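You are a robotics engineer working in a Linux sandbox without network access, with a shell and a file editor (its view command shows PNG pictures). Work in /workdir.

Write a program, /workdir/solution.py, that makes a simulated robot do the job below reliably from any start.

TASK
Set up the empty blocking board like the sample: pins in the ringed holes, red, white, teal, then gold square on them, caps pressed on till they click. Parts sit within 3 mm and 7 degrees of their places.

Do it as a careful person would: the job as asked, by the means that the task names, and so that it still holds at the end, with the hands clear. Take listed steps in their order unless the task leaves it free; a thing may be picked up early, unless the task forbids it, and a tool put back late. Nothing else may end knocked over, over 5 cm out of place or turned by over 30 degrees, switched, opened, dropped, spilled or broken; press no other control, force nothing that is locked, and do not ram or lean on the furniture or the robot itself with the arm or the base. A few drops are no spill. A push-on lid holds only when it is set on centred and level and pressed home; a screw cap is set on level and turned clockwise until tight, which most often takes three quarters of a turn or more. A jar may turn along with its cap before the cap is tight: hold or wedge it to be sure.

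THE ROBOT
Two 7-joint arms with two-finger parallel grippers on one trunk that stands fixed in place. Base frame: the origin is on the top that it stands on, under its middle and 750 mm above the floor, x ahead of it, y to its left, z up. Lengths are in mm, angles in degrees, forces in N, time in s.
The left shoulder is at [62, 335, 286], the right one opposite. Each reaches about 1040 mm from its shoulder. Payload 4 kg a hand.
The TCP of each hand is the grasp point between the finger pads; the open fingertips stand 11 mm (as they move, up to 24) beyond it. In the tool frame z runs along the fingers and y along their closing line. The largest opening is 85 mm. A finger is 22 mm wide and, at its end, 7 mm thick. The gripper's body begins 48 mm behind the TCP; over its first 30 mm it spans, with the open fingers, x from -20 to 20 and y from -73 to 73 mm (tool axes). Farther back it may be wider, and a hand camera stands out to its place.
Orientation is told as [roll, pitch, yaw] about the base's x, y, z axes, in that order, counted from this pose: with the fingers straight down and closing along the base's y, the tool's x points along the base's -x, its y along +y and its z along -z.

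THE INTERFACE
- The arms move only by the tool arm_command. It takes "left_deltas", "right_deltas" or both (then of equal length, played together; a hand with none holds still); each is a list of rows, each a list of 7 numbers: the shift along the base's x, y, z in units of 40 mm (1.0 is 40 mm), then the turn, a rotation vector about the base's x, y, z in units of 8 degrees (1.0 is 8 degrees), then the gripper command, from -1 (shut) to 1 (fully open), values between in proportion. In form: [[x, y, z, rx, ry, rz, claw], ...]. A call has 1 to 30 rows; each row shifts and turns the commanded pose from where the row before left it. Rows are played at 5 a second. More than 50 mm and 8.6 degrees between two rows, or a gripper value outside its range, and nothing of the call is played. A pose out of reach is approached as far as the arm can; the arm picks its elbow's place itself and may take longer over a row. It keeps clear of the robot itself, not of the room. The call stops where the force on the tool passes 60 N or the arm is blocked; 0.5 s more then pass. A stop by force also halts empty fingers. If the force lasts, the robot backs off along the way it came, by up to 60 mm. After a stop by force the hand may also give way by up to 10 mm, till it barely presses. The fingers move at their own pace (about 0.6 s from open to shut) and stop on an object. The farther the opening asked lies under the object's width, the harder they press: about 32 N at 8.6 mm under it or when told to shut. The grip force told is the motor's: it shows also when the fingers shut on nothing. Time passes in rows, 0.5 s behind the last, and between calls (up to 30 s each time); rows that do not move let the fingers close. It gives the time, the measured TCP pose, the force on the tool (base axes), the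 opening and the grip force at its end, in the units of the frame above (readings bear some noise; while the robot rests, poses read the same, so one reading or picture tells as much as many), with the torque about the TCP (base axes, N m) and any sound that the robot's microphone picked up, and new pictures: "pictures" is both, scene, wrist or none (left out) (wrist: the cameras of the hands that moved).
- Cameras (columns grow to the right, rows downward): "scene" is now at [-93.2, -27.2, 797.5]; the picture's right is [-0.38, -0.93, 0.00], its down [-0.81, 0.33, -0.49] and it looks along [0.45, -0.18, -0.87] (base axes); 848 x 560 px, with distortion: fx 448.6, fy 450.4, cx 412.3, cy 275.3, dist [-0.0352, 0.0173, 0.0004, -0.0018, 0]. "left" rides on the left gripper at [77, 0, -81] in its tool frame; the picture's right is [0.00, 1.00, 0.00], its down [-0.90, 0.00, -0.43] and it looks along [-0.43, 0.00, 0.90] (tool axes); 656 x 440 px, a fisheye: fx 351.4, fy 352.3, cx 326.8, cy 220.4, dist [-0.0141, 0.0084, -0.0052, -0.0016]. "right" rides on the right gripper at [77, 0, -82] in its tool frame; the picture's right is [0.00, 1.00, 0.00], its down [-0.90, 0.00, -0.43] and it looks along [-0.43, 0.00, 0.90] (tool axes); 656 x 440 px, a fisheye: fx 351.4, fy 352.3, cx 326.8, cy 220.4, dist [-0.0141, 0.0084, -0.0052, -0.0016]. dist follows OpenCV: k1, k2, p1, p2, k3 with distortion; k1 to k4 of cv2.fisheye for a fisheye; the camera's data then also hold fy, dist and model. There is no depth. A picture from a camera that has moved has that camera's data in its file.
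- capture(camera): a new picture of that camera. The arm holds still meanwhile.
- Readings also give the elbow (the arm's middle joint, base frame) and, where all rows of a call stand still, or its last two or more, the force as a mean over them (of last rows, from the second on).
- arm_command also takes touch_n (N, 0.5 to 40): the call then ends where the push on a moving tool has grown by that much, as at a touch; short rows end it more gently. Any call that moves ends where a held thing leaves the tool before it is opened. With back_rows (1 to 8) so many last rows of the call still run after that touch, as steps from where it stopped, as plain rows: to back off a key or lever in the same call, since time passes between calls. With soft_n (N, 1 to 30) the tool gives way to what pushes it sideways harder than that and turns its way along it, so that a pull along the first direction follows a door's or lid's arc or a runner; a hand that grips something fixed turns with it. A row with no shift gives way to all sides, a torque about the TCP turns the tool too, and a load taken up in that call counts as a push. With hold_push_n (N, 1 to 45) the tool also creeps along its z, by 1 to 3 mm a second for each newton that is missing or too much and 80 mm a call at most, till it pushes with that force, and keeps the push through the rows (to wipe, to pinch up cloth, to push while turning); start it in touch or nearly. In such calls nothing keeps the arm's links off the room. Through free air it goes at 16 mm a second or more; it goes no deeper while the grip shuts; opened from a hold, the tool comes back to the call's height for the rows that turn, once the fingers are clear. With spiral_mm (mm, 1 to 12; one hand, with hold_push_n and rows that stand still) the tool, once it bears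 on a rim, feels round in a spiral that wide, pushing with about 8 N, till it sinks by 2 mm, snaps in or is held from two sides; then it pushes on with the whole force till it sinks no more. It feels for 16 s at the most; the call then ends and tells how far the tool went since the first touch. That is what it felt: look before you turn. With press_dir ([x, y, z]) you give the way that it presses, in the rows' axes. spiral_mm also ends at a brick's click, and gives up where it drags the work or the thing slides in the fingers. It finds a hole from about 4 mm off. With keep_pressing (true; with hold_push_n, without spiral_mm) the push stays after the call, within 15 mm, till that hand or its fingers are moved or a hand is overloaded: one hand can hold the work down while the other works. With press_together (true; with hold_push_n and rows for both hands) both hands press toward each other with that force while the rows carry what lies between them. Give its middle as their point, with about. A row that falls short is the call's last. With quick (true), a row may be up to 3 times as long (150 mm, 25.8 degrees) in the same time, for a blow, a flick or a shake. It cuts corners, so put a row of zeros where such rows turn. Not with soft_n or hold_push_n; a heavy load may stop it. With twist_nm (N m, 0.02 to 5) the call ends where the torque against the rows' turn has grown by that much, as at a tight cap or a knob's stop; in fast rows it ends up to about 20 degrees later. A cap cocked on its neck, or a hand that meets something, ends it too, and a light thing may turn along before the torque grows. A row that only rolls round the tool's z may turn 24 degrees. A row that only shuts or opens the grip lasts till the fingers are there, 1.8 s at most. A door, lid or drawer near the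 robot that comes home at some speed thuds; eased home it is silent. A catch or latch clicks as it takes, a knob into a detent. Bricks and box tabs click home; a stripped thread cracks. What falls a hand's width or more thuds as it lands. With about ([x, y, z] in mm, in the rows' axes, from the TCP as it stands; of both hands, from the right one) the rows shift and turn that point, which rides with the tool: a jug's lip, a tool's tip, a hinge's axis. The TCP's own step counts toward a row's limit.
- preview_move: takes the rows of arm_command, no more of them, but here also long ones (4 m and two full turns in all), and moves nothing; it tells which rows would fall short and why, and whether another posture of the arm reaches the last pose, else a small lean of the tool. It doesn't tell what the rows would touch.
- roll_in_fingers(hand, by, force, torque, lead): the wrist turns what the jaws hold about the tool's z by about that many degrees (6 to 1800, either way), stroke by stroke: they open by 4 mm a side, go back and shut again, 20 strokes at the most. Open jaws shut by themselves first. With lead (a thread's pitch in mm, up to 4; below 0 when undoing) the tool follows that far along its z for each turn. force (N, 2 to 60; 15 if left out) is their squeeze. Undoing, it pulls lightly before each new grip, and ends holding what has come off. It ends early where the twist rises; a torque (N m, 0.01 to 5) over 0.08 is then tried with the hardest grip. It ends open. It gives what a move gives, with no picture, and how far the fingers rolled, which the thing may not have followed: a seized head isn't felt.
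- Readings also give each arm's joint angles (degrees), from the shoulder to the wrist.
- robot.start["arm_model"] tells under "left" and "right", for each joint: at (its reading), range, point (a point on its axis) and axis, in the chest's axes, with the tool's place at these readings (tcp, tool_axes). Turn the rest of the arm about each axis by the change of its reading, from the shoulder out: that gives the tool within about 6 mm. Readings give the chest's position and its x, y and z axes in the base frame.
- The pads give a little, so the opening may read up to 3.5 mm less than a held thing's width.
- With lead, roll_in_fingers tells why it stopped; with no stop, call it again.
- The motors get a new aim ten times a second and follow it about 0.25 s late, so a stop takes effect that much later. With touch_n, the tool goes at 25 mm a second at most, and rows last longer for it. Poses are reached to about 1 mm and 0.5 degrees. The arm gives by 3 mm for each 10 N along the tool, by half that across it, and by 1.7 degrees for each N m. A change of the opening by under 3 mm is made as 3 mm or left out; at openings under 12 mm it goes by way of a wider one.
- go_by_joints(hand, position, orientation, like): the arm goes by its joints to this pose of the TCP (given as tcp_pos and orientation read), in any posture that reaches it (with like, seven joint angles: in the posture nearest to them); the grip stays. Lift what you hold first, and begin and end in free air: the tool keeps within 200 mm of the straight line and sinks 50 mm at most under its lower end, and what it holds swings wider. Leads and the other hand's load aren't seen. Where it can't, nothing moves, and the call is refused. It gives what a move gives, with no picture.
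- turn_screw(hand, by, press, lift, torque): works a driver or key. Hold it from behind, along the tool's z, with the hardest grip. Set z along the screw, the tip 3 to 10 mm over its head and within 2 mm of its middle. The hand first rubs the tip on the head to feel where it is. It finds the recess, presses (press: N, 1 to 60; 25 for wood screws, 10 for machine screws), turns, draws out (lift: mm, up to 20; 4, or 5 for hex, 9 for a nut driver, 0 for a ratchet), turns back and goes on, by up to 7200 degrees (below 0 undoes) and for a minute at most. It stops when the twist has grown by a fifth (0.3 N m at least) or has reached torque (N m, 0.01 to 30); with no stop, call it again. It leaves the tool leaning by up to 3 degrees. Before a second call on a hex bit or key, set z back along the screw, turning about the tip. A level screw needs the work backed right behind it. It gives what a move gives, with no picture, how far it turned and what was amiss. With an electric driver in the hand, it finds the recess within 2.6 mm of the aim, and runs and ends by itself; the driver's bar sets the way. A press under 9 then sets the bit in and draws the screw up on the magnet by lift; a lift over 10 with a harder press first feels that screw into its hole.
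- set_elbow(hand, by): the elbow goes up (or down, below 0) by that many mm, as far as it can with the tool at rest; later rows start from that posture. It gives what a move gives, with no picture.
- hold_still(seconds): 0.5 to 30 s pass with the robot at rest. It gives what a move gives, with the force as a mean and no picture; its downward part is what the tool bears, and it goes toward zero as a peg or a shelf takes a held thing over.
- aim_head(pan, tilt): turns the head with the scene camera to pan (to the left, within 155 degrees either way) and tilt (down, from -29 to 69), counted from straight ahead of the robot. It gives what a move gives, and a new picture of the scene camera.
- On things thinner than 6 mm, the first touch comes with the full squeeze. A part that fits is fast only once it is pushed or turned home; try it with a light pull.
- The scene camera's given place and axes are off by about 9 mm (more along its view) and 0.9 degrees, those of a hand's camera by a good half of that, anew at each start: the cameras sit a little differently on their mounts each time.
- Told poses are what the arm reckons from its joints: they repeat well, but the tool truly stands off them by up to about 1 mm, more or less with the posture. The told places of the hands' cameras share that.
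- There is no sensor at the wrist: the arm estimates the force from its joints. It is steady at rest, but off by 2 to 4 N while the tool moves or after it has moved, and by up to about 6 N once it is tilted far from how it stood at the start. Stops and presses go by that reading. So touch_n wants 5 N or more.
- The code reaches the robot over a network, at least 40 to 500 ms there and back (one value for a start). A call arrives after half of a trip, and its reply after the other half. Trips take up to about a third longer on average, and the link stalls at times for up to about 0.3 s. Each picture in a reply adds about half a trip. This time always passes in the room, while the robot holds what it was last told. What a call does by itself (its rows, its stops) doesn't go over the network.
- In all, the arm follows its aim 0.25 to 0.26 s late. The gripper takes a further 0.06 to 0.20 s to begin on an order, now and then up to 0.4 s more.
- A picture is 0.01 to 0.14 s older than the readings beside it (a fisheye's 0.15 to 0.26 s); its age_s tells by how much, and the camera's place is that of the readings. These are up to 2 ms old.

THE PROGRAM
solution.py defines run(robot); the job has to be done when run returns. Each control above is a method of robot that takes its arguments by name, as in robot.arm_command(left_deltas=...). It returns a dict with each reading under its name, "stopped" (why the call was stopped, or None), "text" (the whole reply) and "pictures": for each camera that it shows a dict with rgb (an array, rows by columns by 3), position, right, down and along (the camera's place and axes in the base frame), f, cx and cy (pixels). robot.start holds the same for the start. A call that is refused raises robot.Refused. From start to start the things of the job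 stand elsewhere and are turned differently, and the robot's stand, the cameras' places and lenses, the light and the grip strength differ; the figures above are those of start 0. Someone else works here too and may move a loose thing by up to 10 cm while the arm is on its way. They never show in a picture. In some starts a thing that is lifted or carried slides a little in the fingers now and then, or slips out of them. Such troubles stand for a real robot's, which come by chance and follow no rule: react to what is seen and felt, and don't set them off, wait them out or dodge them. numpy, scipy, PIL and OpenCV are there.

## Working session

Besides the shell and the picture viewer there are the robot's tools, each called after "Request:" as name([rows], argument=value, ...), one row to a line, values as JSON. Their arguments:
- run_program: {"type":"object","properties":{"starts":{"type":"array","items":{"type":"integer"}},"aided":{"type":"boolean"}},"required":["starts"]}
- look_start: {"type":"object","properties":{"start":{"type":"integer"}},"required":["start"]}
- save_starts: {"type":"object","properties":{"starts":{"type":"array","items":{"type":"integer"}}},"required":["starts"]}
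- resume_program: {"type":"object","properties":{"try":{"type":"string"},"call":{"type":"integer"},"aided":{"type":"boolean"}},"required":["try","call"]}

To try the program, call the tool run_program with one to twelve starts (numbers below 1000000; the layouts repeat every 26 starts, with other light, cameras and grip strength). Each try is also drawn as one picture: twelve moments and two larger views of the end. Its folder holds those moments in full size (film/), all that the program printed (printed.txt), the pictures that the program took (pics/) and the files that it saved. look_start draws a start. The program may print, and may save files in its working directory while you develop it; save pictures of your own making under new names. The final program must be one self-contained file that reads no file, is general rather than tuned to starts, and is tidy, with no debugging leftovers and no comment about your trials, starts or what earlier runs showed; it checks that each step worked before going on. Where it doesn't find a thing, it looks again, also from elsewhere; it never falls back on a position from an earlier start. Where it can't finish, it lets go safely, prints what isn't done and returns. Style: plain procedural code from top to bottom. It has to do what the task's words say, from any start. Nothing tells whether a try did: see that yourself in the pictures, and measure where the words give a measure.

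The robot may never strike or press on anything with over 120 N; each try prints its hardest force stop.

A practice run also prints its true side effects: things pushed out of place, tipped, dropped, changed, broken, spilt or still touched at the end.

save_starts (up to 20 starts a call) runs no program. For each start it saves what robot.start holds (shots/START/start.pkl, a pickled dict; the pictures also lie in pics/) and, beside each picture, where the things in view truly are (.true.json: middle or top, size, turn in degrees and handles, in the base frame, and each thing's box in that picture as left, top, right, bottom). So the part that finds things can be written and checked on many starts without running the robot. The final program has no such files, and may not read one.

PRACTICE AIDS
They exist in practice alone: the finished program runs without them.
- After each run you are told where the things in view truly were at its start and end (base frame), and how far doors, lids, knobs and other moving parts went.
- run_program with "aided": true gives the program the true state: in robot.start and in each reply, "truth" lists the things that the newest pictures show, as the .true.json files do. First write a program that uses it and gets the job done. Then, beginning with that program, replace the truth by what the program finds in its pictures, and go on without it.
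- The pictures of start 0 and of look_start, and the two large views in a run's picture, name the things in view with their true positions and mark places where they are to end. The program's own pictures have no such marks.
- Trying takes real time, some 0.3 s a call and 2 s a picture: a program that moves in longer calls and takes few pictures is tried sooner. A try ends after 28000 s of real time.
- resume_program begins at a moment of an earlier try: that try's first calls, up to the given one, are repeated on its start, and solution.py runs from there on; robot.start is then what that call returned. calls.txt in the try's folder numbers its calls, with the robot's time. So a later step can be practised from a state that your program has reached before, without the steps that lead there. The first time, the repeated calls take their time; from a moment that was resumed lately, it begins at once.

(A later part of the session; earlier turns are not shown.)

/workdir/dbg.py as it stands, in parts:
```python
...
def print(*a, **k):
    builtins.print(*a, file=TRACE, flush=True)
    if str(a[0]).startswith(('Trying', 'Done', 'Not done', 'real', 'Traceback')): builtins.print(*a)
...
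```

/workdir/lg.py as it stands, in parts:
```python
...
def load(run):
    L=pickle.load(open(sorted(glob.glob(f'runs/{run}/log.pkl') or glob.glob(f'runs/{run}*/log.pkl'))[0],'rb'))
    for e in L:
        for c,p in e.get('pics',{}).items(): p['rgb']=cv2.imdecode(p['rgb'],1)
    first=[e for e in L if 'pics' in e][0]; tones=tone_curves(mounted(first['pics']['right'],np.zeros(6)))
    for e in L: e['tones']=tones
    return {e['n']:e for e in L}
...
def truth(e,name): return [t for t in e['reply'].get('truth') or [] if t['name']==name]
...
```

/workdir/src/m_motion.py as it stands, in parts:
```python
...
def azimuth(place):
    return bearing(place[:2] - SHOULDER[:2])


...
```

```bash
cd /workdir && cat src/r_*.py src/s_*.py; cat ed.py lg.py crop.py pr.sh dev.py
```

```text
# ------------------------------------------------------------ fitting caps

CAP_GRIP, CAP_OPEN = 10.0, 23.0


def hand_points():
    """Points on the outside of the nearly shut hand and its camera, in the tool's frame."""
    points = []
    for z in np.arange(20, -100, -8.0):
        wide, thick = np.interp(-z, [-24, 27, 70], [21, 45, 67]), np.interp(-z, [0, 30, 70, 90], [12, 22, 24, 45])
        points += [(x, side * wide, z) for x in (-thick, 0, thick) for side in (-1, 1)]
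        points += [(side * thick, y * wide, z) for y in (-0.5, 0.5) for side in (-1, 1) if z < 0]
    points += [EYE + [x, y, z] for x in (-22, 0, 22) for y in (-30, -10, 10, 30) for z in (-20, 20)]
    return np.array(points)


def is_table(rgb):
    return (rgb.max(-1) < 125) & (np.ptp(rgb, axis=-1) < 0.2 * rgb.max(-1) + 7)


def crowding(poses):
    """For each pose, how many points of the hand lie where no picture has shown free air."""
    points = np.array([place + hand_points() @ tool_axes(attitude).T for place, attitude in poses])
    taken = points[..., 2] < TALLEST + 4
    known = np.zeros_like(taken)
    for cam in [cam for cam, _ in S['overviews'][-3:]] + S['views'][-3:]:
        pixels = project(cam, points)
        rgb = sample(cam['rgb'], pixels)
        shown = np.isfinite(rgb[..., 0]) & ~hidden_by_hand(cam, pixels)
        known |= shown
        taken &= ~(shown & (is_table(np.nan_to_num(rgb)) | (pinkness(np.nan_to_num(rgb)) > 0)))
    for frame, half in ((S['rack'], RACK_HALF), (S['board'], np.array([BOARD_HALF] * 2))):
        over = within(frame, points, half + 12)
        taken = np.where(over, within(frame, points, half) & (points[..., 2] < frame[2]), taken & known)
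    taken |= within(S['board'], points, np.array([31.0, 31.0])) & (points[..., 2] < TALLEST + 2)
    return taken.sum(-1)


def within(frame, points, half):
    local = (points - frame[:3]) @ np.array([heading(frame[3]), heading(frame[3] + 90)]).T
    return (np.abs(local) < half).all(-1)


def pin_tops():
    return placed(S['board'], CORNERS, PIN_TOP - BOARD_TOP)


def loose_caps(cam):
    """Where a picture shows caps that are not on a pin."""
    return [spot for spot in cap_spots(cam, CAP_R)
            if 150 < apart(spot, SHOULDER) < 830 and seen_over(cam, spot, S['sample'], CAP_SEATED) > 48
            and seen_over(cam, spot, pin_tops(), CAP_SEATED).min() > 10]


def cap_candidates():
    yield from list(S['caps'])
    for cam, _ in lookouts(S['lost']):
        S['caps'] = sorted(loose_caps(cam), key=lambda spot: apart(spot, S['rack']))
        yield from list(S['caps'])


def forget_cap(spot):
    S['caps'] = [other for other in S['caps'] if apart(other, spot) > 12]


def find_cap():
    """The middle of a loose cap and the way to its closed end."""
    for guess in cap_candidates():
        forget_cap(guess)
        yaw = azimuth(guess) + 180 + np.clip(S['aim'][1][2] - azimuth(guess) - 180, -70, 70)
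        cams, pixels = [], []
        for pitch in (28.0, 0.0):
            cam = look_at(guess, yaw, pitch)
            spots = [spot for spot in loose_caps(cam) if seen_over(cam, spot, guess, guess[2]) < 25]
            if not spots:
                break
            spot = min(spots, key=lambda spot: seen_over(cam, spot, guess, guess[2]))
            cams.append(cam)
            pixels.append(project(cam, spot))
            guess, yaw = on_level(cam, pixels[-1], guess[2]), S['aim'][1][2]
        else:
            S['views'] += cams
            near = crossing(cams, pixels)
            for floor in (0.0, RACK_TOP, stack_height(4)):
                if abs(near[2] - floor - CAP_R) < 9:
                    near[2] = floor + CAP_R
            cap = measure_cap(cams, near, range(0, 360, 10), 8)
            if cap is not None:
                S['caps'].insert(0, cap[0])
                return cap
    raise Missed('no loose cap was found')


def pink_at(cam, middle):
    """Whether a picture shows a cap's colour round a point."""
    patch = sample(cam['rgb'], project(cam, middle) + mesh(7, 7, 1) * cam['f'] / np.linalg.norm(middle - cam['eye']))
    r, g, b = np.moveaxis(np.nan_to_num(patch), -1, 0)
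    return ((r > 1.2 * g + 8) & (b > 0.85 * g) | (np.minimum(r, b) > g + 4) & (g > 140)).mean() > 0.15


def cap_pose(middle, attitude, depth):
    return holding_at(middle, attitude, hold_point(attitude, 2 * CAP_R, CAP_OPEN, depth))


def slant_pose(middle, yaw):
    """The pose that takes a lying cap slantwise from behind its closed end, so that a quarter turn stands it up."""
    return cap_pose(middle, stance(yaw + 180, -45), 6.0)


def way_on_rack():
    """The way that a cap on the rack should point, to leave room for the slanting hand."""
    rest = np.r_[S['rack'][:2], RACK_TOP + CAP_R]
    ways = azimuth(rest) + np.array([-110, -125, -95, -140, 110, 125, 95, 140])
    poses = [slant_pose(rest, way) for way in ways]
    return ways[np.argmin(crowding(poses) + 0.1 * np.arange(len(ways)) + [100 * (not within_reach(*p)) for p in poses])]


def roomiest(plans):
    counts = crowding([poses[0] for _, poses in plans])
    return best_plan([(cost + count, poses) for (cost, poses), count in zip(plans, counts)])


def grasp_cap(pose, middle, axis, laying):
    """Take a cap; laying is an attitude in which it can be laid down again."""
    travel(*raised(pose, 20))
    if not pink_at(look(), middle):
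        raise Missed('the cap no longer lies there')
    close_in(pose, 'cap')
    take('cap', CAP_GRIP, middle, laying)
    S['cap axis'] = unit(axis @ S['axes'] * [1, 0, 1])
    S['upright'] = (tool_axes(cap_attitude()) @ S['cap axis'])[2] > 0.99
    forget_cap(middle)
    move(pose[0] + 16 * UP, pace=8)


def take_lying(middle, axis):
    """Take a lying cap from above, so that it can be laid on the rack the right way round."""
    rest, way, plans = np.r_[S['rack'][:2], RACK_TOP + CAP_R], way_on_rack(), []
    for flip in (0, 180):
        for pitch in (0, 10, -10, 20, -20, 30, -30):
            for roll in (0, 5, -5, 10, -10):
                pick = cap_pose(middle - axis, stance(bearing(axis) + flip, pitch, roll), 5.7)
                end = cap_pose(rest - heading(way), stance(way + flip, pitch), 5.7)
                plans.append((abs(pitch) / 12 + abs(roll) / 4, [pick, raised(pick, 95), end]))
    pick, _, end = roomiest(plans)
    grasp_cap(pick, middle, axis, end[1])


def take_standing(middle):
    pick, = roomiest([(0.0, [cap_pose(middle, stance(yaw, 45), 5.7)]) for yaw in range(0, 360, 20)])
    grasp_cap(pick, middle, UP, stance(way_on_rack() + 180, -45))


def bare_wood(cam, middle):
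    """Whether a picture shows nothing but wood round the place of a cap."""
    wood = is_wood(colours_at(cam, placed([*middle, 0], mesh(13, 13, 2), -CAP_R)))
    return wood.mean() > 0.85 and not any(pink_at(cam, spot) for spot in placed([*middle, 0], 9 * circle(4)))


def put_on_rack():
    """Lay the held cap on a free part of the rack. Gives its middle and the way to its closed end."""
    for _ in range(3):
        rests = placed(S['rack'], [(0, 0), (-45, 0), (45, 0)], CAP_R)
        travel(*raised(holding_at(rests[0], S['over'], S['point']), 70))
        cam = look()
        check_held()
        for rest in rests:
            if bare_wood(cam, rest):
                end = holding_at(rest, S['over'], S['point'])
                path([raised(end, 45), raised(end, 24)], pace=25)
                feel(end[0] - 2 * UP, 5, 3.5)
                if S['at'][2] < end[0][2] + 11:
                    release(CAP_OPEN)
                    S['caps'].insert(0, rest)
                    move(S['aim'][0] + 22 * UP, pace=11)
                    return rest, S['axes'] @ S['cap axis']
                move(*raised(end, 45))
        find_rack()
    raise Missed('there is no place on the rack for the cap')


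def take_cap():
    """Get a cap into the hand so that it is upright in the attitude for mounting; a lying one goes by way of the rack."""
    if not still_held():
        set_opening(CAP_OPEN)
        middle, axis = find_cap()
        if axis[2]:
            take_standing(middle)
        else:
            take_lying(middle, axis)
    for _ in range(3):
        if S['upright']:
            return
        middle, axis = put_on_rack()
        travel(*viewpoint(middle, stance(azimuth(middle) + 70, 15), 62.0))
        cam = look()
        S['views'].append(cam)
        cap = measure_cap([cam], middle, bearing(axis) + np.arange(-40, 41, 10), 14)
        if cap is None or cap[1][2]:
            raise Missed('the cap does not lie on the rack as it was laid')
        pose = slant_pose(cap[0], bearing(cap[1]))
        if strain(*pose) < 0.9 and crowding([pose])[0] < 2:
            grasp_cap(pose, *cap, pose[1])
        else:
            take_lying(*cap)
    if not S['upright']:
        raise Missed('the cap does not lie the right way')


def cap_attitude():
    return stance(azimuth(S['board']) + 100, 45)


def mount_cap():
    """Set a cap on the bare pin that is farthest ahead of the hand."""
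    take_cap()
    attitude = cap_attitude()
    forward = -heading(attitude[2])
    cam = view_board(lambda: holding_at(np.r_[(S['board'][:3] - 74 * forward)[:2], TALLEST + 24], attitude, S['point']))
    meant = S['at'] + S['axes'] @ S['point']
    middle, _, share = match_cap([cam], meant, [UP], 9)
    print('in hand', (middle - meant) @ np.array([forward, np.cross(UP, forward)]).T, share)
    if share > 0.1:
        S['point'] = (middle - S['at']) @ S['axes']
    # If this attempt fails, the next one lays the cap down and takes it anew.
    S['upright'] = False
    if shows_hole(cam, middle):
        S['cap axis'] = -S['cap axis']
        raise Missed('the cap is upside down')
    corner = max(S['bare'], key=lambda k: pin_tops()[k] @ forward)
    mouth = pin_tops()[corner] + CAP_HALF * UP
    move(*holding_at(mouth + 22 * UP, attitude, S['point']))
    thread(mouth, attitude, 5, 1.3)
    feel(S['aim'][0] - 7 * UP, 5, 1.5)
    print('left', (S['at'] + S['axes'] @ S['point'])[2] - CAP_SEATED, S['sounds'])
    release(CAP_OPEN)
    S['bare'].remove(corner)
    if 'snap' not in S['sounds']:
        S['to press'].append(corner)
    rise()


def press_cap(corner):
    """Press a cap with the shut fingertips until it clicks."""
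    set_opening(0)
    top = np.r_[pin_tops()[corner][:2], CAP_SEATED + CAP_HALF + tip_reach(0)]
    travel(top + 10 * UP, stance(cap_attitude()[2]), rest=1)
    S['sounds'] = ''
    for force in (10, 20, 32):
        touched = push(top - (4 + 0.4 * force) * UP, force, 1.2)
        print('press', force, touched, S['at'][2] - top[2], S['sounds'])
        if 'snap' in S['sounds']:
            S['to press'].remove(corner)
            rise()
            return
        if S['at'][2] < top[2] - 6:
            S['to press'].remove(corner)
            S['bare'].append(corner)
            raise Missed('the cap is no longer on its pin')
    raise Missed('the cap did not click')


def cap_pin():
    if not S['to press']:
        mount_cap()
    for corner in list(S['to press']):
        press_cap(corner)


# ----------------------------------------------------------------- the job

def park_other_arm(robot):
    place, attitude = np.array(robot.start['left_tcp_pos'], float), np.array(robot.start['left_orientation'], float)
    swerve = -bearing(place - SHOULDER * [1, -1, 1])
    end = np.array([420.0, 335.0, 340.0]), attitude + [0, 0, swerve]
    heard(robot.arm_command(left_deltas=rows_between((place, attitude), end, 1.0, 40.0, 8.0)))
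    forget_aim()


def get_clear(miss):
    """Lift the hand over everything, whatever state it is in, and unwind an arm that is stuck."""
    stuck = isinstance(miss, Stuck)
    for _ in range(3):
        try:
            rise(SAG * stuck)
            break
        except Missed:
            stuck = True
            forget_aim()
    if stuck:
        swing(*HOME)


def persist(step, *details):
    """Do a step, and again after each miss."""
    for left in range(7, -1, -1):
        try:
            return step(*details)
        except Missed as miss:
            if not left:
                raise
            print(f'Trying again: {miss}.')
            get_clear(miss)


def inspect():
    """Check in a last picture that the board stands in its place with a cap on every pin."""
    set_opening(85)
    cam = look_at(S['board'], S['aim'][1][2], 18.0, 160.0)
    if not board_in(cam):
        find_board()
        raise Missed('the board has moved')
    if not all(pink_at(cam, top) for top in pin_tops()):
        raise Missed('a cap does not show on its pin')


def let_go():
    """Set what the hand holds down where it was taken, and lift the hand clear."""
    try:
        if still_held():
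            place, attitude = S['origin']
            travel(place + 25 * UP, attitude)
            feel(place, 6, 3)
            release(S['width'] + 12)
        rise(SAG)
    except Missed as miss:
        get_clear(miss)


def run(robot):
    S.update({'robot': robot, 'fix': np.zeros(6), 'tones': None, 'claw': 1.0, 'attitude': np.zeros(3), 'sounds': '',
              'held': None, 'lost': None, 'failed': [], 'views': [], 'overviews': [],
              'board': None, 'rack': None, 'sample': None, 'squares': {}, 'caps': [],
              'slots': [0, 1, 2, 3], 'open': [0, 1, 2, 3], 'bare': [0, 1, 2, 3], 'to press': []})
    scene = robot.start['pictures']['scene']
    note_sample(mounted(toned(scene, tone_curves(mounted(scene, S['fix']))), S['fix']))
    park_other_arm(robot)
    steps = [('finding the board', calibrate)]
    steps += [(f'pin {number}', set_pin) for number in (1, 2, 3, 4)]
    steps += [(f'the {colour} square', lay_square, level) for level, colour in enumerate(COLOURS)]
    steps += [(f'cap {number}', cap_pin) for number in (1, 2, 3, 4)]
    steps += [('the last check', inspect)]
    try:
        swing(*HOME)
        while steps:
            persist(*steps[0][1:])
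            steps.pop(0)
        print('Done: the board is set up like the sample.')
    except Missed as miss:
        print(f"Not done: {', '.join(step[0] for step in steps)} ({miss}).")
        get_clear(miss)
        let_go()
def sub(f,a,b,cnt=1):
    f='/workdir/'+f; s=open(f).read(); assert a in s,(f,a); open(f,'w').write(s.replace(a,b,cnt))
def cut(f,a,b,new):
    f='/workdir/'+f; s=open(f).read(); i=s.index(a); j=s.index(b,i) if b else len(s); open(f,'w').write(s[:i]+new+s[j:])
from dev import *
def load(run):
    L=pickle.load(open(sorted(glob.glob(f'runs/{run}/log.pkl') or glob.glob(f'runs/{run}*/log.pkl'))[0],'rb'))
    for e in L:
        for c,p in e.get('pics',{}).items(): p['rgb']=cv2.imdecode(p['rgb'],1)
    first=[e for e in L if 'pics' in e][0]; tones=tone_curves(mounted(first['pics']['right'],np.zeros(6)))
    for e in L: e['tones']=tones
    return {e['n']:e for e in L}
def camof(e,fix=None): return mounted(dict(toned(e['pics']['right'],e['tones']),opening=e['reply'].get('right_gripper_width',30)), e['fix'] if fix is None else fix)
def truth(e,name): return [t for t in e['reply'].get('truth') or [] if t['name']==name]
if __name__=='__main__':
    L=load(sys.argv[1]); sc=float(sys.argv[2]); c=[int(v) for v in sys.argv[3].split(',')]; cols=int(sys.argv[4])
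    ns=[int(k) for k in sys.argv[5:]] or [n for n in L if 'pics' in L[n]]
    ims=[]
    for k in ns:
        im=cv2.resize(L[k]['pics']['right']['rgb'][c[1]:c[3],c[0]:c[2]],None,fx=sc,fy=sc,interpolation=cv2.INTER_CUBIC if sc>1 else cv2.INTER_AREA)
        cv2.putText(im,str(k),(4,14),0,0.5,(255,255,0),1); ims.append(im)
    while len(ims)%cols: ims.append(ims[0]*0)
    save('/tmp/a.png',np.vstack([np.hstack(ims[i:i+cols]) for i in range(0,len(ims),cols)]))
from lg import *
# crop.py scale x0,y0,x1,y1 cols run:n ...
sc=float(sys.argv[1]); c=[int(v) for v in sys.argv[2].split(',')]; cols=int(sys.argv[3]); ims=[]; cache={}
for a in sys.argv[4:]:
    run,n=a.split(':')
    if run not in cache: cache={run:load(run)}
    im=cv2.resize(camof(cache[run][int(n)])['rgb'][c[1]:c[3],c[0]:c[2]],None,fx=sc,fy=sc,interpolation=cv2.INTER_CUBIC if sc>1 else cv2.INTER_AREA)
    cv2.putText(im,a,(4,14),0,0.5,(255,255,0),1); ims.append(im)
while len(ims)%cols: ims.append(ims[0]*0)
save('/tmp/a.png',np.vstack([np.hstack(ims[i:i+cols]) for i in range(0,len(ims),cols)]))
#!/bin/bash
# pr.sh run : compact print
sed -E 's/ J \[[^]]*\]//; s/stopped in row ([0-9]+) \(right hand\): the force on the tool changed.*the  ?/TOUCH /; s/, /,/g' /workdir/runs/$1*/trace.txt | cut -c1-200
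import glob, pickle, time, sys, json, os
for f in sorted(glob.glob('/workdir/src/[a-y]_*.py')): exec(compile(open(f).read(), f, 'exec'))
np.set_printoptions(precision=2, suppress=True, linewidth=170)
def save(f, im): cv2.imwrite(f, np.nan_to_num(np.asarray(im,float)).clip(0,255).astype(np.uint8)[..., ::-1])
```

```bash
cd /workdir && ./pr.sh 020_start410 | sed -n 1,70p; cat runs/020_start410/printed.txt | head -30
```

```text
  #1 job/park_other_arm t 3.3 [417.0,-468.8,340.0] [0.0,-0.1,0.0] F [-0.1,0.1,0.2] w 85.3 0.0   
  #2 job/swing t 10.7 [460.1,-229.5,280.0] [0.1,-0.2,179.8] F [-0.3,-0.7,-0.2] w 85.3 0.2   
  #5 lookouts/look_at/travel t 14.2 [416.1,-149.8,280.0] [0.1,20.3,120.4] F [0.3,1.1,0.4] w 85.3 0.1   
  #6 capture lookouts/look_at/look
  #9 find_board/look_at/travel t 17.9 [363.2,-135.6,114.6] [0.0,14.9,120.1] F [-0.7,-0.7,0.6] w 85.3 0.0   
  #10 capture find_board/look_at/look
  #11 calibrate/travel/rise t 19.6 [362.5,-135.5,170.8] [0.0,14.9,120.1] F [-1.3,0.3,-1.4] w 85.3 0.0   
  #12 calibrate/travel/swing t 25.2 [323.9,-81.8,170.5] [0.0,5.3,-149.3] F [-0.6,-0.1,-0.2] w 85.3 0.0   
  #13 job/calibrate/travel t 26.8 [322.7,-81.7,109.5] [0.0,4.7,-149.3] F [0.3,-0.4,-0.1] w 85.3 0.0   
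  #14 capture job/calibrate/look
  #16 job/calibrate/travel t 30.9 [375.5,-184.7,104.1] [-0.2,24.9,-84.5] F [0.0,-1.2,1.1] w 85.3 0.0   
  #17 capture job/calibrate/look
  #19 job/calibrate/travel t 34.0 [371.9,-78.5,180.2] [0.2,-12.0,-89.4] F [-0.8,0.2,-0.2] w 85.3 0.0   
  #20 capture job/calibrate/look
  #22 job/calibrate/travel t 37.7 [357.7,-160.8,209.5] [0.1,20.1,-149.6] F [0.0,-1.0,0.9] w 85.3 0.0   
  #23 capture job/calibrate/look
  #25 job/calibrate/travel t 40.6 [410.4,-227.8,109.9] [-0.1,5.0,-149.3] F [-0.5,-0.5,0.0] w 85.3 0.1   
  #26 capture job/calibrate/look
  #27 calibrate/travel/rise t 42.6 [410.9,-228.0,170.1] [-0.1,5.1,-149.3] F [-0.3,-0.9,-1.6] w 85.3 0.0   
  #28 calibrate/travel/swing t 49.8 [332.0,-119.1,170.2] [-0.1,38.0,140.7] F [0.4,2.5,0.9] w 85.3 0.1   
  #29 job/calibrate/travel t 51.5 [332.3,-119.0,104.6] [0.2,38.0,140.4] F [-0.6,1.0,1.8] w 85.3 0.0   
  #30 capture job/calibrate/look
  #32 job/calibrate/travel t 55.5 [387.0,-164.2,104.8] [0.0,-14.8,140.5] F [0.8,-1.6,-0.3] w 85.3 0.0   
  #33 capture job/calibrate/look
calibration [-2.02  0.17  6.94  0.02 -0.53 -0.32] [ 371.61 -150.46   22.06  -33.2 ] 0.30968307090099145 7
  #36 find_rack/look_at/travel t 60.8 [528.3,-51.3,115.0] [0.0,24.0,125.9] F [-0.6,1.3,0.3] w 29.9 0.0   
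  #37 capture find_rack/look_at/look
rack 0.9722414612770081 [547.55 -77.78  20.    34.39] 0.9069767441860465
  #39 set_pin/take_pin/travel t 64.1 [492.4,-116.8,97.6] [0.1,0.1,124.2] F [-0.5,0.5,0.1] w 29.9 0.1   
  #40 close_in/feel/push t 65.9 [492.3,-115.4,70.0] [0.1,0.1,124.3] F [0.7,0.1,0.8] w 29.9 0.1   
  #41 take_pin/take/grip t 67.2 [492.2,-115.4,70.0] [0.1,0.1,124.3] F [0.7,-0.1,1.0] w 6.1 23.7   
  #42 job/set_pin/take_pin t 68.8 [492.3,-115.5,94.2] [0.1,0.1,124.3] F [0.2,-0.9,-0.5] w 0.0 19.6 stopped in row 3 (right hand): the held thing left the tool; the commanded pose is now the  
  #43 views/get_clear/rise t 69.9 [492.6,-115.7,115.1] [0.1,0.2,124.3] F [-0.7,0.6,-1.3] w 0.0 19.4   
  #45 look_at/travel/rise t 71.5 [491.9,-115.9,169.8] [0.1,0.2,124.2] F [-0.6,0.5,-2.6] w 59.8 0.1   
  #46 look_at/travel/swing t 76.4 [474.2,-125.0,220.6] [-0.1,22.0,-153.0] F [-1.0,0.3,0.5] w 59.8 0.1   
  #47 views/look_at/travel t 77.9 [474.3,-125.1,219.5] [-0.1,21.9,-153.0] F [-0.8,0.3,0.6] w 59.8 0.1   
  #48 capture views/look_at/look
  #50 look_at/travel/swing t 84.6 [529.7,-52.3,169.7] [0.2,23.8,124.6] F [0.0,0.7,0.5] w 59.8 0.0   
  #51 find_rack/look_at/travel t 86.3 [529.4,-51.4,115.2] [-0.3,24.1,124.0] F [-0.4,1.3,0.6] w 29.9 0.0   
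  #52 capture find_rack/look_at/look
rack 0.9768146872520447 [547.75 -77.78  20.    34.39] 0.9069767441860465
  #54 set_pin/take_pin/travel t 89.5 [529.0,-89.8,98.2] [-0.1,0.0,124.3] F [-0.8,-0.3,-0.3] w 29.9 0.0   
  #55 close_in/feel/push t 91.3 [529.2,-90.8,70.0] [-0.1,0.0,124.3] F [-0.6,0.4,0.4] w 29.9 0.0   
  #56 take_pin/take/grip t 92.6 [529.2,-90.8,70.4] [-0.1,0.0,124.3] F [-0.6,0.4,0.7] w 6.1 23.8   
  #57 job/set_pin/take_pin t 93.9 [529.3,-90.8,94.9] [-0.1,0.1,124.3] F [0.0,-0.1,-2.1] w 6.1 23.6   
  #59 set_pin/view_board/travel t 97.0 [339.1,-103.1,152.6] [-0.1,0.0,124.3] F [-0.8,0.0,-0.4] w 6.1 23.5   
  #60 capture set_pin/view_board/look
  #61 job/set_pin/touch_board t 99.1 [379.8,-190.8,112.6] [-0.1,0.1,124.3] F [-0.6,-0.6,-0.4] w 6.1 23.2   
  #62 touch_board/feel/push t 101.4 [380.2,-190.4,88.3] [-0.1,0.0,124.3] F [-0.5,-0.9,0.0] w 6.1 23.3 TOUCH  
  #63 touch_board/feel/push t 102.6 [380.4,-190.3,88.3] [-0.1,0.1,124.3] F [0.0,-0.7,-0.3] w 6.1 23.0 TOUCH  
  #64 job/set_pin/touch_board t 103.5 [379.8,-190.6,101.4] [-0.1,0.1,124.3] F [0.0,-0.5,-1.6] w 6.1 23.7   
in hand [-0.26  0.   66.45] [-0.  0.  0.]
  #65 job/set_pin/thread t 105.0 [376.7,-177.2,101.1] [-0.1,0.0,124.3] F [-0.6,-1.4,-1.3] w 6.1 22.8   
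  #66 thread/feel/push t 107.9 [377.0,-177.0,80.1] [-0.1,0.0,124.3] F [0.2,0.4,-0.4] w 6.1 23.4   
thread [0. 0.] False -8.199999863152627 
  #67 set_pin/feel/push t 109.7 [377.3,-177.1,72.2] [-0.1,0.1,124.3] F [0.1,-0.6,0.6] w 6.1 23.6 TOUCH  
  #68 set_pin/feel/push t 111.0 [377.5,-177.0,72.2] [-0.1,0.1,124.3] F [0.2,-0.5,0.3] w 6.1 23.3 TOUCH  
depth -0.24535880619957595
  #69 set_pin/release/grip t 112.1 [377.5,-177.0,72.1] [-0.1,0.1,124.3] F [0.3,-0.5,-0.1] w 20.1 0.1   
  #70 job/set_pin/rise t 113.4 [376.9,-177.4,115.4] [-0.2,0.1,124.3] F [0.0,-0.3,-1.0] w 20.1 0.0   
  #73 find_rack/look_at/travel t 116.3 [530.1,-51.3,114.9] [0.2,24.4,124.3] F [0.0,1.1,-0.5] w 29.9 0.2   
  #74 capture find_rack/look_at/look
rack 0.9729354381561279 [547.62 -77.66  20.    34.36] 0.9069767441860465
  #76 set_pin/take_pin/travel t 119.8 [566.2,-65.3,98.3] [0.0,0.2,124.6] F [-0.6,-0.2,-1.8] w 29.9 0.1   
  #77 close_in/feel/push t 121.6 [566.0,-65.0,69.4] [0.0,0.2,124.6] F [-0.1,-1.2,-0.4] w 29.9 0.0   
  #78 take_pin/take/grip t 122.9 [566.0,-64.9,69.7] [0.0,0.2,124.6] F [-0.1,-1.2,-0.1] w 6.1 23.5   
  #79 job/set_pin/take_pin t 124.2 [566.6,-65.5,94.6] [-0.1,0.2,124.6] F [0.0,-0.5,-1.2] w 6.1 23.1   
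  #81 set_pin/view_board/travel t 127.5 [339.2,-103.2,152.1] [0.1,-0.1,124.5] F [-0.3,-0.1,-0.1] w 6.1 23.5   
  #82 capture set_pin/view_board/look
  #83 job/set_pin/touch_board t 129.5 [411.3,-142.4,111.3] [-0.1,0.0,124.5] F [0.0,-0.4,0.6] w 6.1 23.4   
not seen blocking pin
injected square 1 [427.0, -186.3, 121.8]
landed granny square [-61.0, -69.0] [366.0, -255.0, 3.0] tilt 0
injected square 2 [369.8, -150.6, 107.3]
landed granny square [-15.0, 9.0] [355.0, -142.0, 48.0] tilt 59
injected square 3 [369.2, -150.0, 106.8]
landed granny square [3.0, 1.0] [372.0, -149.0, 69.0] tilt 19
injected square 4 [255.7, -298.1, 122.1]
landed granny square [116.0, 149.0] [372.0, -149.0, 69.0] tilt 19
real 528
```

```bash
cd /workdir && grep -l "held thing left" runs/01[0-9]*/trace.txt runs/00*/trace.txt 2>/dev/null; for f in $(grep -l "held thing left" runs/01[4-9]*/trace.txt); do echo $f; grep -B3 "held thing left" $f | sed -E 's/ J \[[^]]*\]//' | cut -c1-190 | head -12; done
```

```text
runs/019_start230/trace.txt
runs/019_start305/trace.txt
runs/019_start230/trace.txt
  #238 grasp_cap/take/grip t 421.4 [545.4, -25.9, 45.8] [-0.3, -45.0, -41.5] F [0.3, 1.0, 1.1] w 12.8 7.5   
  #239 mount_cap/take_cap/grasp_cap t 422.6 [545.1, -26.2, 61.9] [-0.3, -45.0, -41.5] F [1.0, 0.4, 0.1] w 12.8 7.9   
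  #240 view_board/travel/rise t 424.5 [545.0, -25.9, 172.9] [-0.2, -44.9, -42.0] F [-1.3, -0.5, -0.9] w 12.8 7.8   
  #241 view_board/travel/swing t 431.5 [417.5, -104.9, 171.6] [-0.1, 18.6, 178.2] F [0.1, -0.3, 0.6] w 9.6 0.1 stopped (right hand): the held thing left the tool; the commanded pose is now t
--
  #272 grasp_cap/close_in/feel t 481.9 [553.7, -42.2, 45.5] [-0.2, -45.0, 101.9] F [0.7, -0.5, 1.4] w 23.6 0.1   
  #273 grasp_cap/take/grip t 483.4 [553.7, -42.3, 45.7] [-0.2, -45.0, 101.9] F [0.8, -0.4, 1.6] w 12.8 7.1   
  #274 mount_cap/take_cap/grasp_cap t 484.6 [553.2, -42.6, 62.2] [-0.2, -45.0, 101.9] F [2.4, 0.3, -0.4] w 12.8 7.6   
  #275 view_board/travel/rise t 485.9 [554.1, -42.3, 121.4] [-0.4, -44.8, 101.8] F [0.1, 0.5, -0.1] w 10.0 0.2 stopped in row 4 (right hand): the held thing left the tool; the commanded pose
runs/019_start305/trace.txt
  #379 grasp_cap/take/grip t 593.1 [547.7, -63.0, 45.8] [0.1, -44.8, 99.8] F [-1.9, -1.1, 3.0] w 12.8 7.6   
  #380 mount_cap/take_cap/grasp_cap t 594.2 [547.8, -62.8, 62.5] [0.0, -44.8, 99.8] F [-1.1, -1.1, 1.4] w 12.8 8.1   
  #381 view_board/travel/rise t 596.1 [547.6, -62.7, 173.3] [0.0, -44.7, 99.8] F [-1.0, -0.8, -0.3] w 12.8 7.7   
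  #382 view_board/travel/swing t 600.7 [412.0, -58.4, 132.1] [0.2, 15.2, 128.3] F [0.0, -0.3, 0.3] w 9.2 0.1 stopped (right hand): the held thing left the tool; the commanded pose is now the
```

```bash
cd /workdir && for s in 402 403 404 406 408; do echo $s; cat runs/020_start$s/printed.txt | cut -c1-110; grep "capture" runs/020_start$s/trace.txt | grep views | awk '{print $1}' | tr '\n' ' '; echo; done
```

```text
402
injected pin 1 [315.5, -142.8, 151.6]
landed blocking pin [-28.0, 18.0] [287.0, -125.0, 3.0] tilt 90
injected pin 2 [370.2, -221.9, 101.1]
missed the arm was stopped on its way
injected pin 3 [315.2, -142.4, 152.1]
landed blocking pin [-53.0, -29.0] [262.0, -171.0, 3.0] tilt 90
real 334
#49 #53 #57 #62 #108 #112 #117 #122 
403
injected pin 1 [411.2, -178.8, 152.3]
landed blocking pin [-37.0, 25.0] [374.0, -154.0, 3.0] tilt 90
injected pin 2 [447.4, -266.5, 113.7]
landed blocking pin [34.0, -40.0] [481.0, -306.0, 3.0] tilt 90
injected pin 3 [410.3, -178.6, 152.2]
landed blocking pin [-37.0, 41.0] [373.0, -138.0, 3.0] tilt 90
injected pin 4 [546.4, 7.0, 157.4]
not seen blocking pin
real 313
#50 #54 #58 #63 #81 #85 #89 #94 #110 #114 #118 #123 #139 
404
injected pin 1 [349.0, -95.8, 151.9]
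landed blocking pin [-1.0, -3.0] [348.0, -99.0, 32.0] tilt 11
injected pin 2 [350.2, -96.8, 151.8]
landed blocking pin [-57.0, 9.0] [293.0, -88.0, 3.0] tilt 90
injected pin 3 [386.0, -181.4, 112.0]
landed blocking pin [24.0, 4.0] [410.0, -177.0, 25.0] tilt 90
injected pin 4 [348.8, -97.4, 152.8]
landed blocking pin [-9.0, 8.0] [340.0, -89.0, 18.0] tilt 61
real 332
#57 #61 #65 #70 #86 #90 #94 #99 #118 #122 #126 #131 #147 #151 #155 #160 
406
injected pin 1 [463.1, -173.8, 151.7]
landed blocking pin [-43.0, 29.0] [420.0, -145.0, 3.0] tilt 90
injected pin 2 [489.0, -104.2, 158.2]
landed blocking pin [4.0, 47.0] [493.0, -57.0, 23.0] tilt 90
injected pin 3 [529.3, -37.5, 157.8]
not seen blocking pin
injected pin 4 [542.6, -229.0, 100.6]
missed the arm was stopped on its way
real 285
#47 #51 #55 #60 #76 #80 #84 #89 #105 
408
injected pin 1 [372.7, -220.9, 153.1]
landed blocking pin [-20.0, -19.0] [353.0, -240.0, 3.0] tilt 90
injected pin 2 [455.3, -264.9, 101.4]
landed blocking pin [54.0, -32.0] [509.0, -297.0, 3.0] tilt 90
injected pin 3 [455.6, -264.4, 110.5]
not seen blocking pin
injected pin 4 [372.9, -220.8, 152.9]
landed blocking pin [21.0, -11.0] [394.0, -232.0, 25.0] tilt 90
real 298
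#48 #52 #56 #61 #82 #86 #90 #95 #113 #128 #132 #136 #141 
```

```bash
cd /workdir && python3 crop.py 0.75 0,0,656,440 3 020_start404:57 020_start404:61 020_start404:65 020_start404:118 020_start404:122 020_start404:126 020_start404:147 020_start404:151 020_start404:155 020_start406:76 020_start406:80 020_start406:84
```

```text
(no output)
```

View /tmp/a.png

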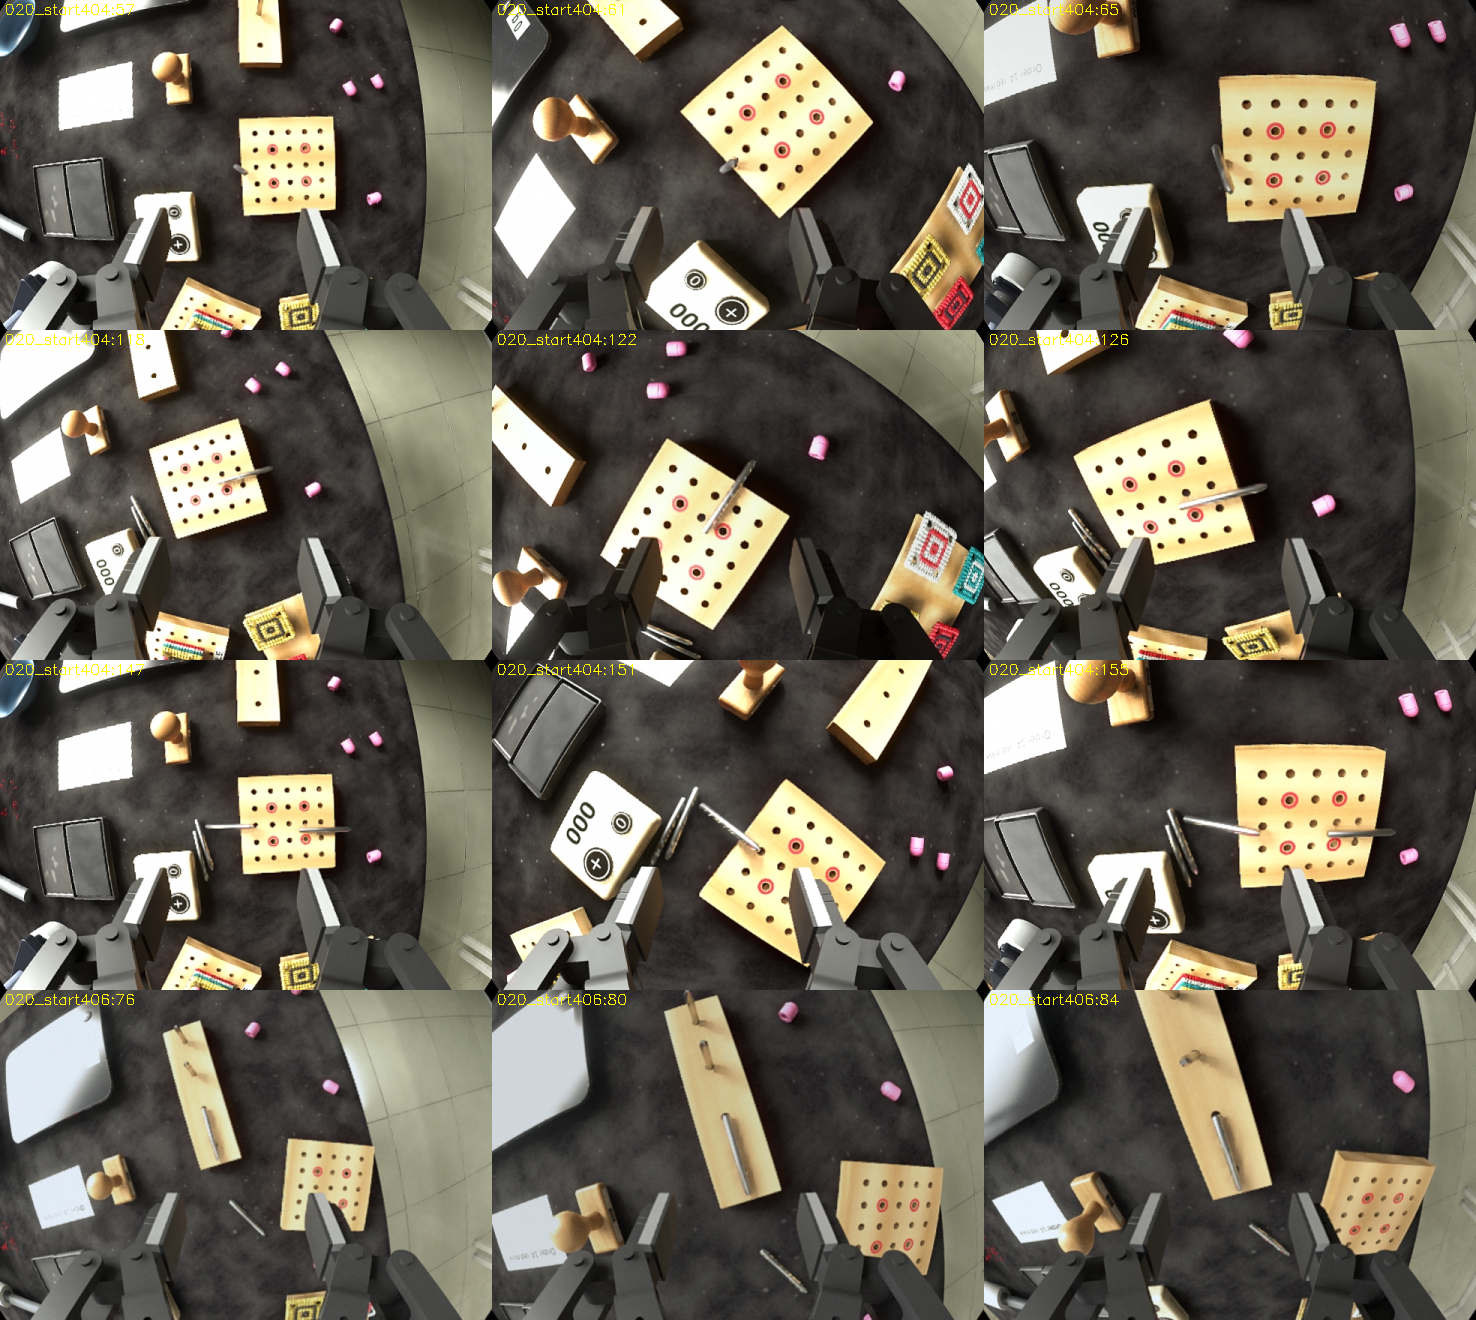

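```bash
cd /workdir && cat > /tmp/t.py <<'E'
from lg import *
L=load('020_start404')
for t in truth(L[151],'blocking pin'): print(t)
for r in sorted(glob.glob('runs/019_*')):
    L=load(r[5:]); e=L[max(L)]; print(r, e['state']['rack'], e['state']['board'], round(azimuth(e['state']['rack'])))
E
PYTHONPATH=. python3 /tmp/t.py; python3 crop.py 4 240,160,380,300 3 020_start406:80 020_start404:155 020_start404:151 020_start402:53 020_start403:54 020_start408:52
```

```text
Traceback (most recent call last):
  File "/tmp/t.py", line 1, in <module>
    from lg import *
  File "/workdir/lg.py", line 1, in <module>
    from dev import *
  File "/workdir/dev.py", line 2, in <module>
    for f in sorted(glob.glob('/workdir/src/[a-y]_*.py')): exec(compile(open(f).read(), f, 'exec'))
                                                           ~~~~^^^^^^^^^^^^^^^^^^^^^^^^^^^^^^^^^^^^
  File "/workdir/src/a_geom.py", line 2, in <module>
    import cv2
ModuleNotFoundError: No module named 'cv2'
```

View /tmp/a.png

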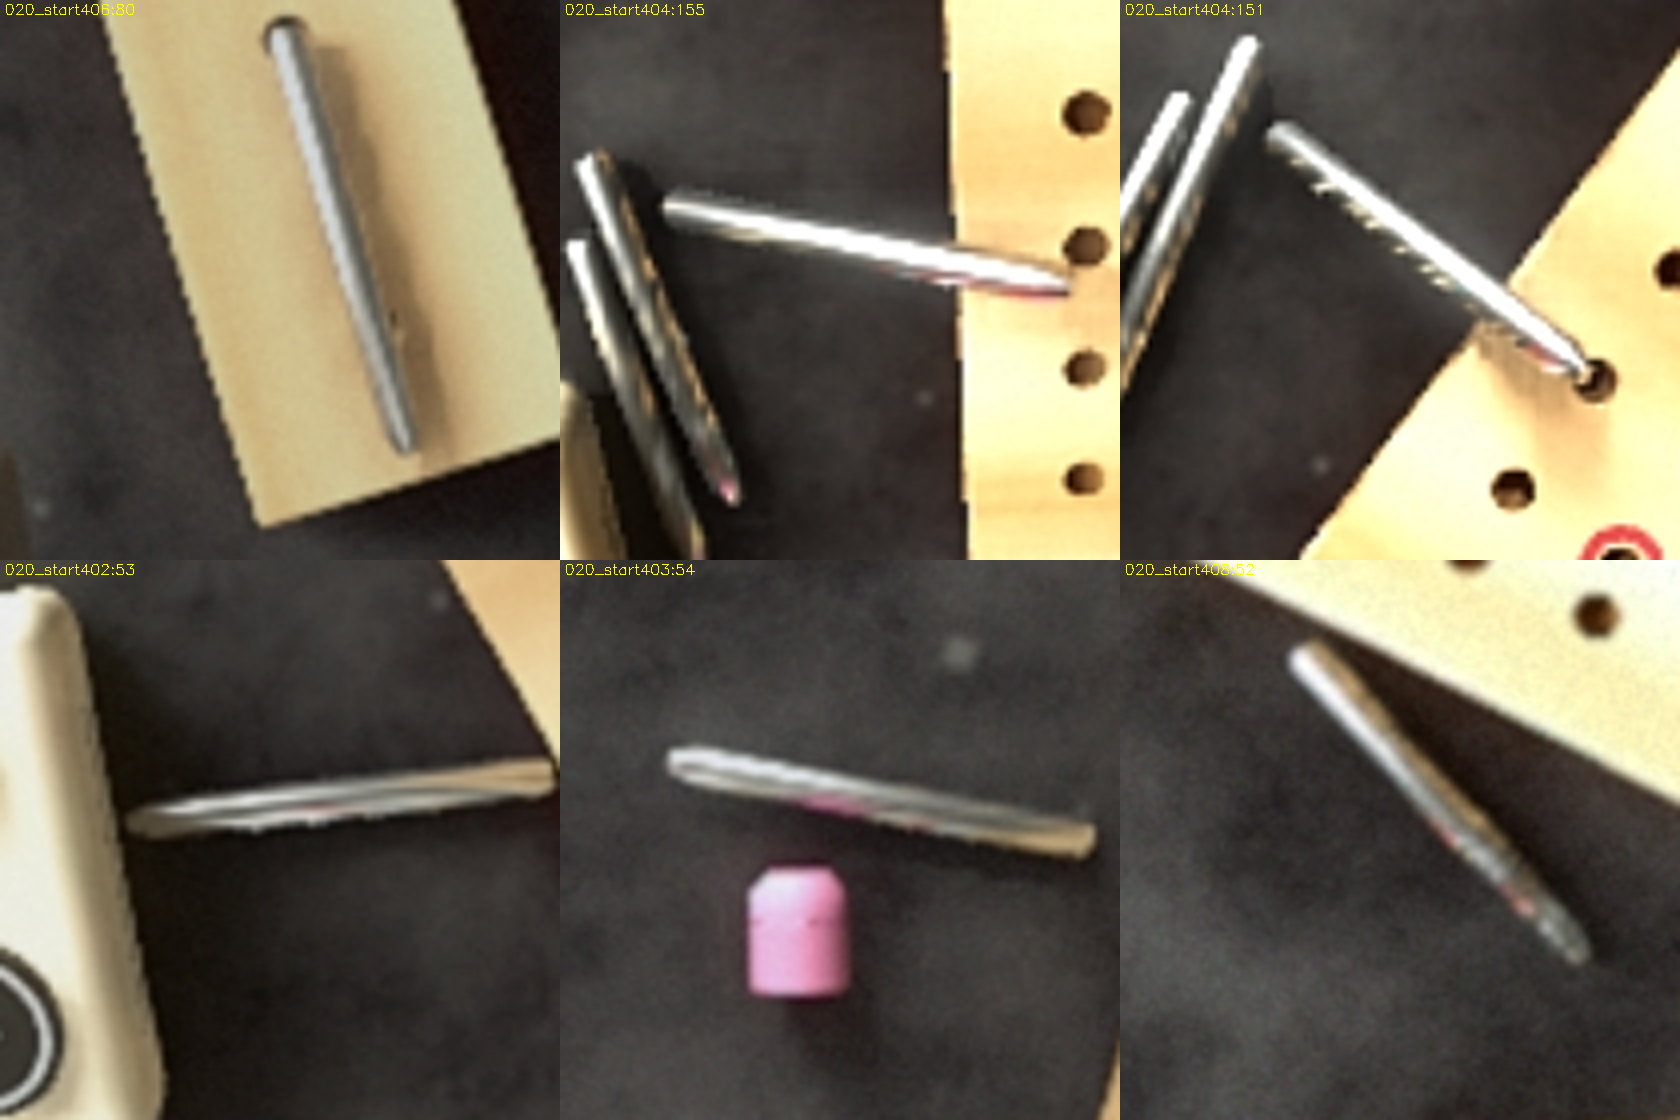

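```bash
cd /workdir && echo $PYTHONPATH; cat > t11.py <<'E'
from lg import *
L=load('020_start404')
for t in truth(L[151],'blocking pin')[:2]: print(t)
for r in sorted(glob.glob('runs/019_*')):
    L=load(r[5:]); e=L[max(L)]; print(r, e['state']['rack'], e['state']['board'], round(azimuth(e['state']['rack'])), round(azimuth(e['state']['board'])))
E
python3 t11.py
```

```text
{'name': 'blocking pin', 'centre': [289.0, -85.0, 3.0], 'size': [6.0, 6.0, 64.0], 'yaw': 142.0, 'tilt': 90, 'foot_top_z': [0.0, 6.0]}
{'name': 'blocking pin', 'centre': [303.0, -80.0, 3.0], 'size': [6.0, 6.0, 64.0], 'yaw': -34.0, 'tilt': 90, 'foot_top_z': [-1.0, 7.0]}
runs/019_start209 [565.16 -32.12  20.    31.12] [ 402.09 -160.85   21.72  -67.44] 31 27
runs/019_start230 [552.32 -33.63  20.    46.29] [ 396.11 -236.58   21.8   -39.3 ] 32 16
runs/019_start301 [581.38 -21.64  20.    48.53] [ 393.73 -152.21   21.74   72.02] 31 29
runs/019_start302 [528.92 -19.8   20.    44.99] [ 504.26 -214.07   22.11  -66.27] 34 15
runs/019_start303 [555.29 -22.88  20.    16.28] [ 368.32 -174.19   22.01  -37.55] 32 28
runs/019_start304 [553.32 -62.75  20.    77.72] [ 430.63 -233.4    21.95   83.35] 29 15
runs/019_start305 [546.02 -54.11  20.    81.7 ] [ 441.74 -250.3    22.17  -41.41] 30 13
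runs/019_start306 [545.85 -77.23  20.    34.39] [ 369.93 -150.21   21.39  -33.34] 28 31
runs/019_start307 [562.52 -51.03  20.    59.58] [ 380.98 -189.09   22.48  -71.79] 30 25
runs/019_start308 [551.68 -34.22  20.    46.19] [ 395.81 -236.63   22.03  -39.47] 32 16
runs/019_start309 [508.72 -42.71  20.    50.85] [ 416.03 -230.87   22.24   24.23] 33 16
runs/019_start5 [551.93 -78.75  20.    22.18] [ 364.16 -174.     22.69  -84.27] 28 28
```

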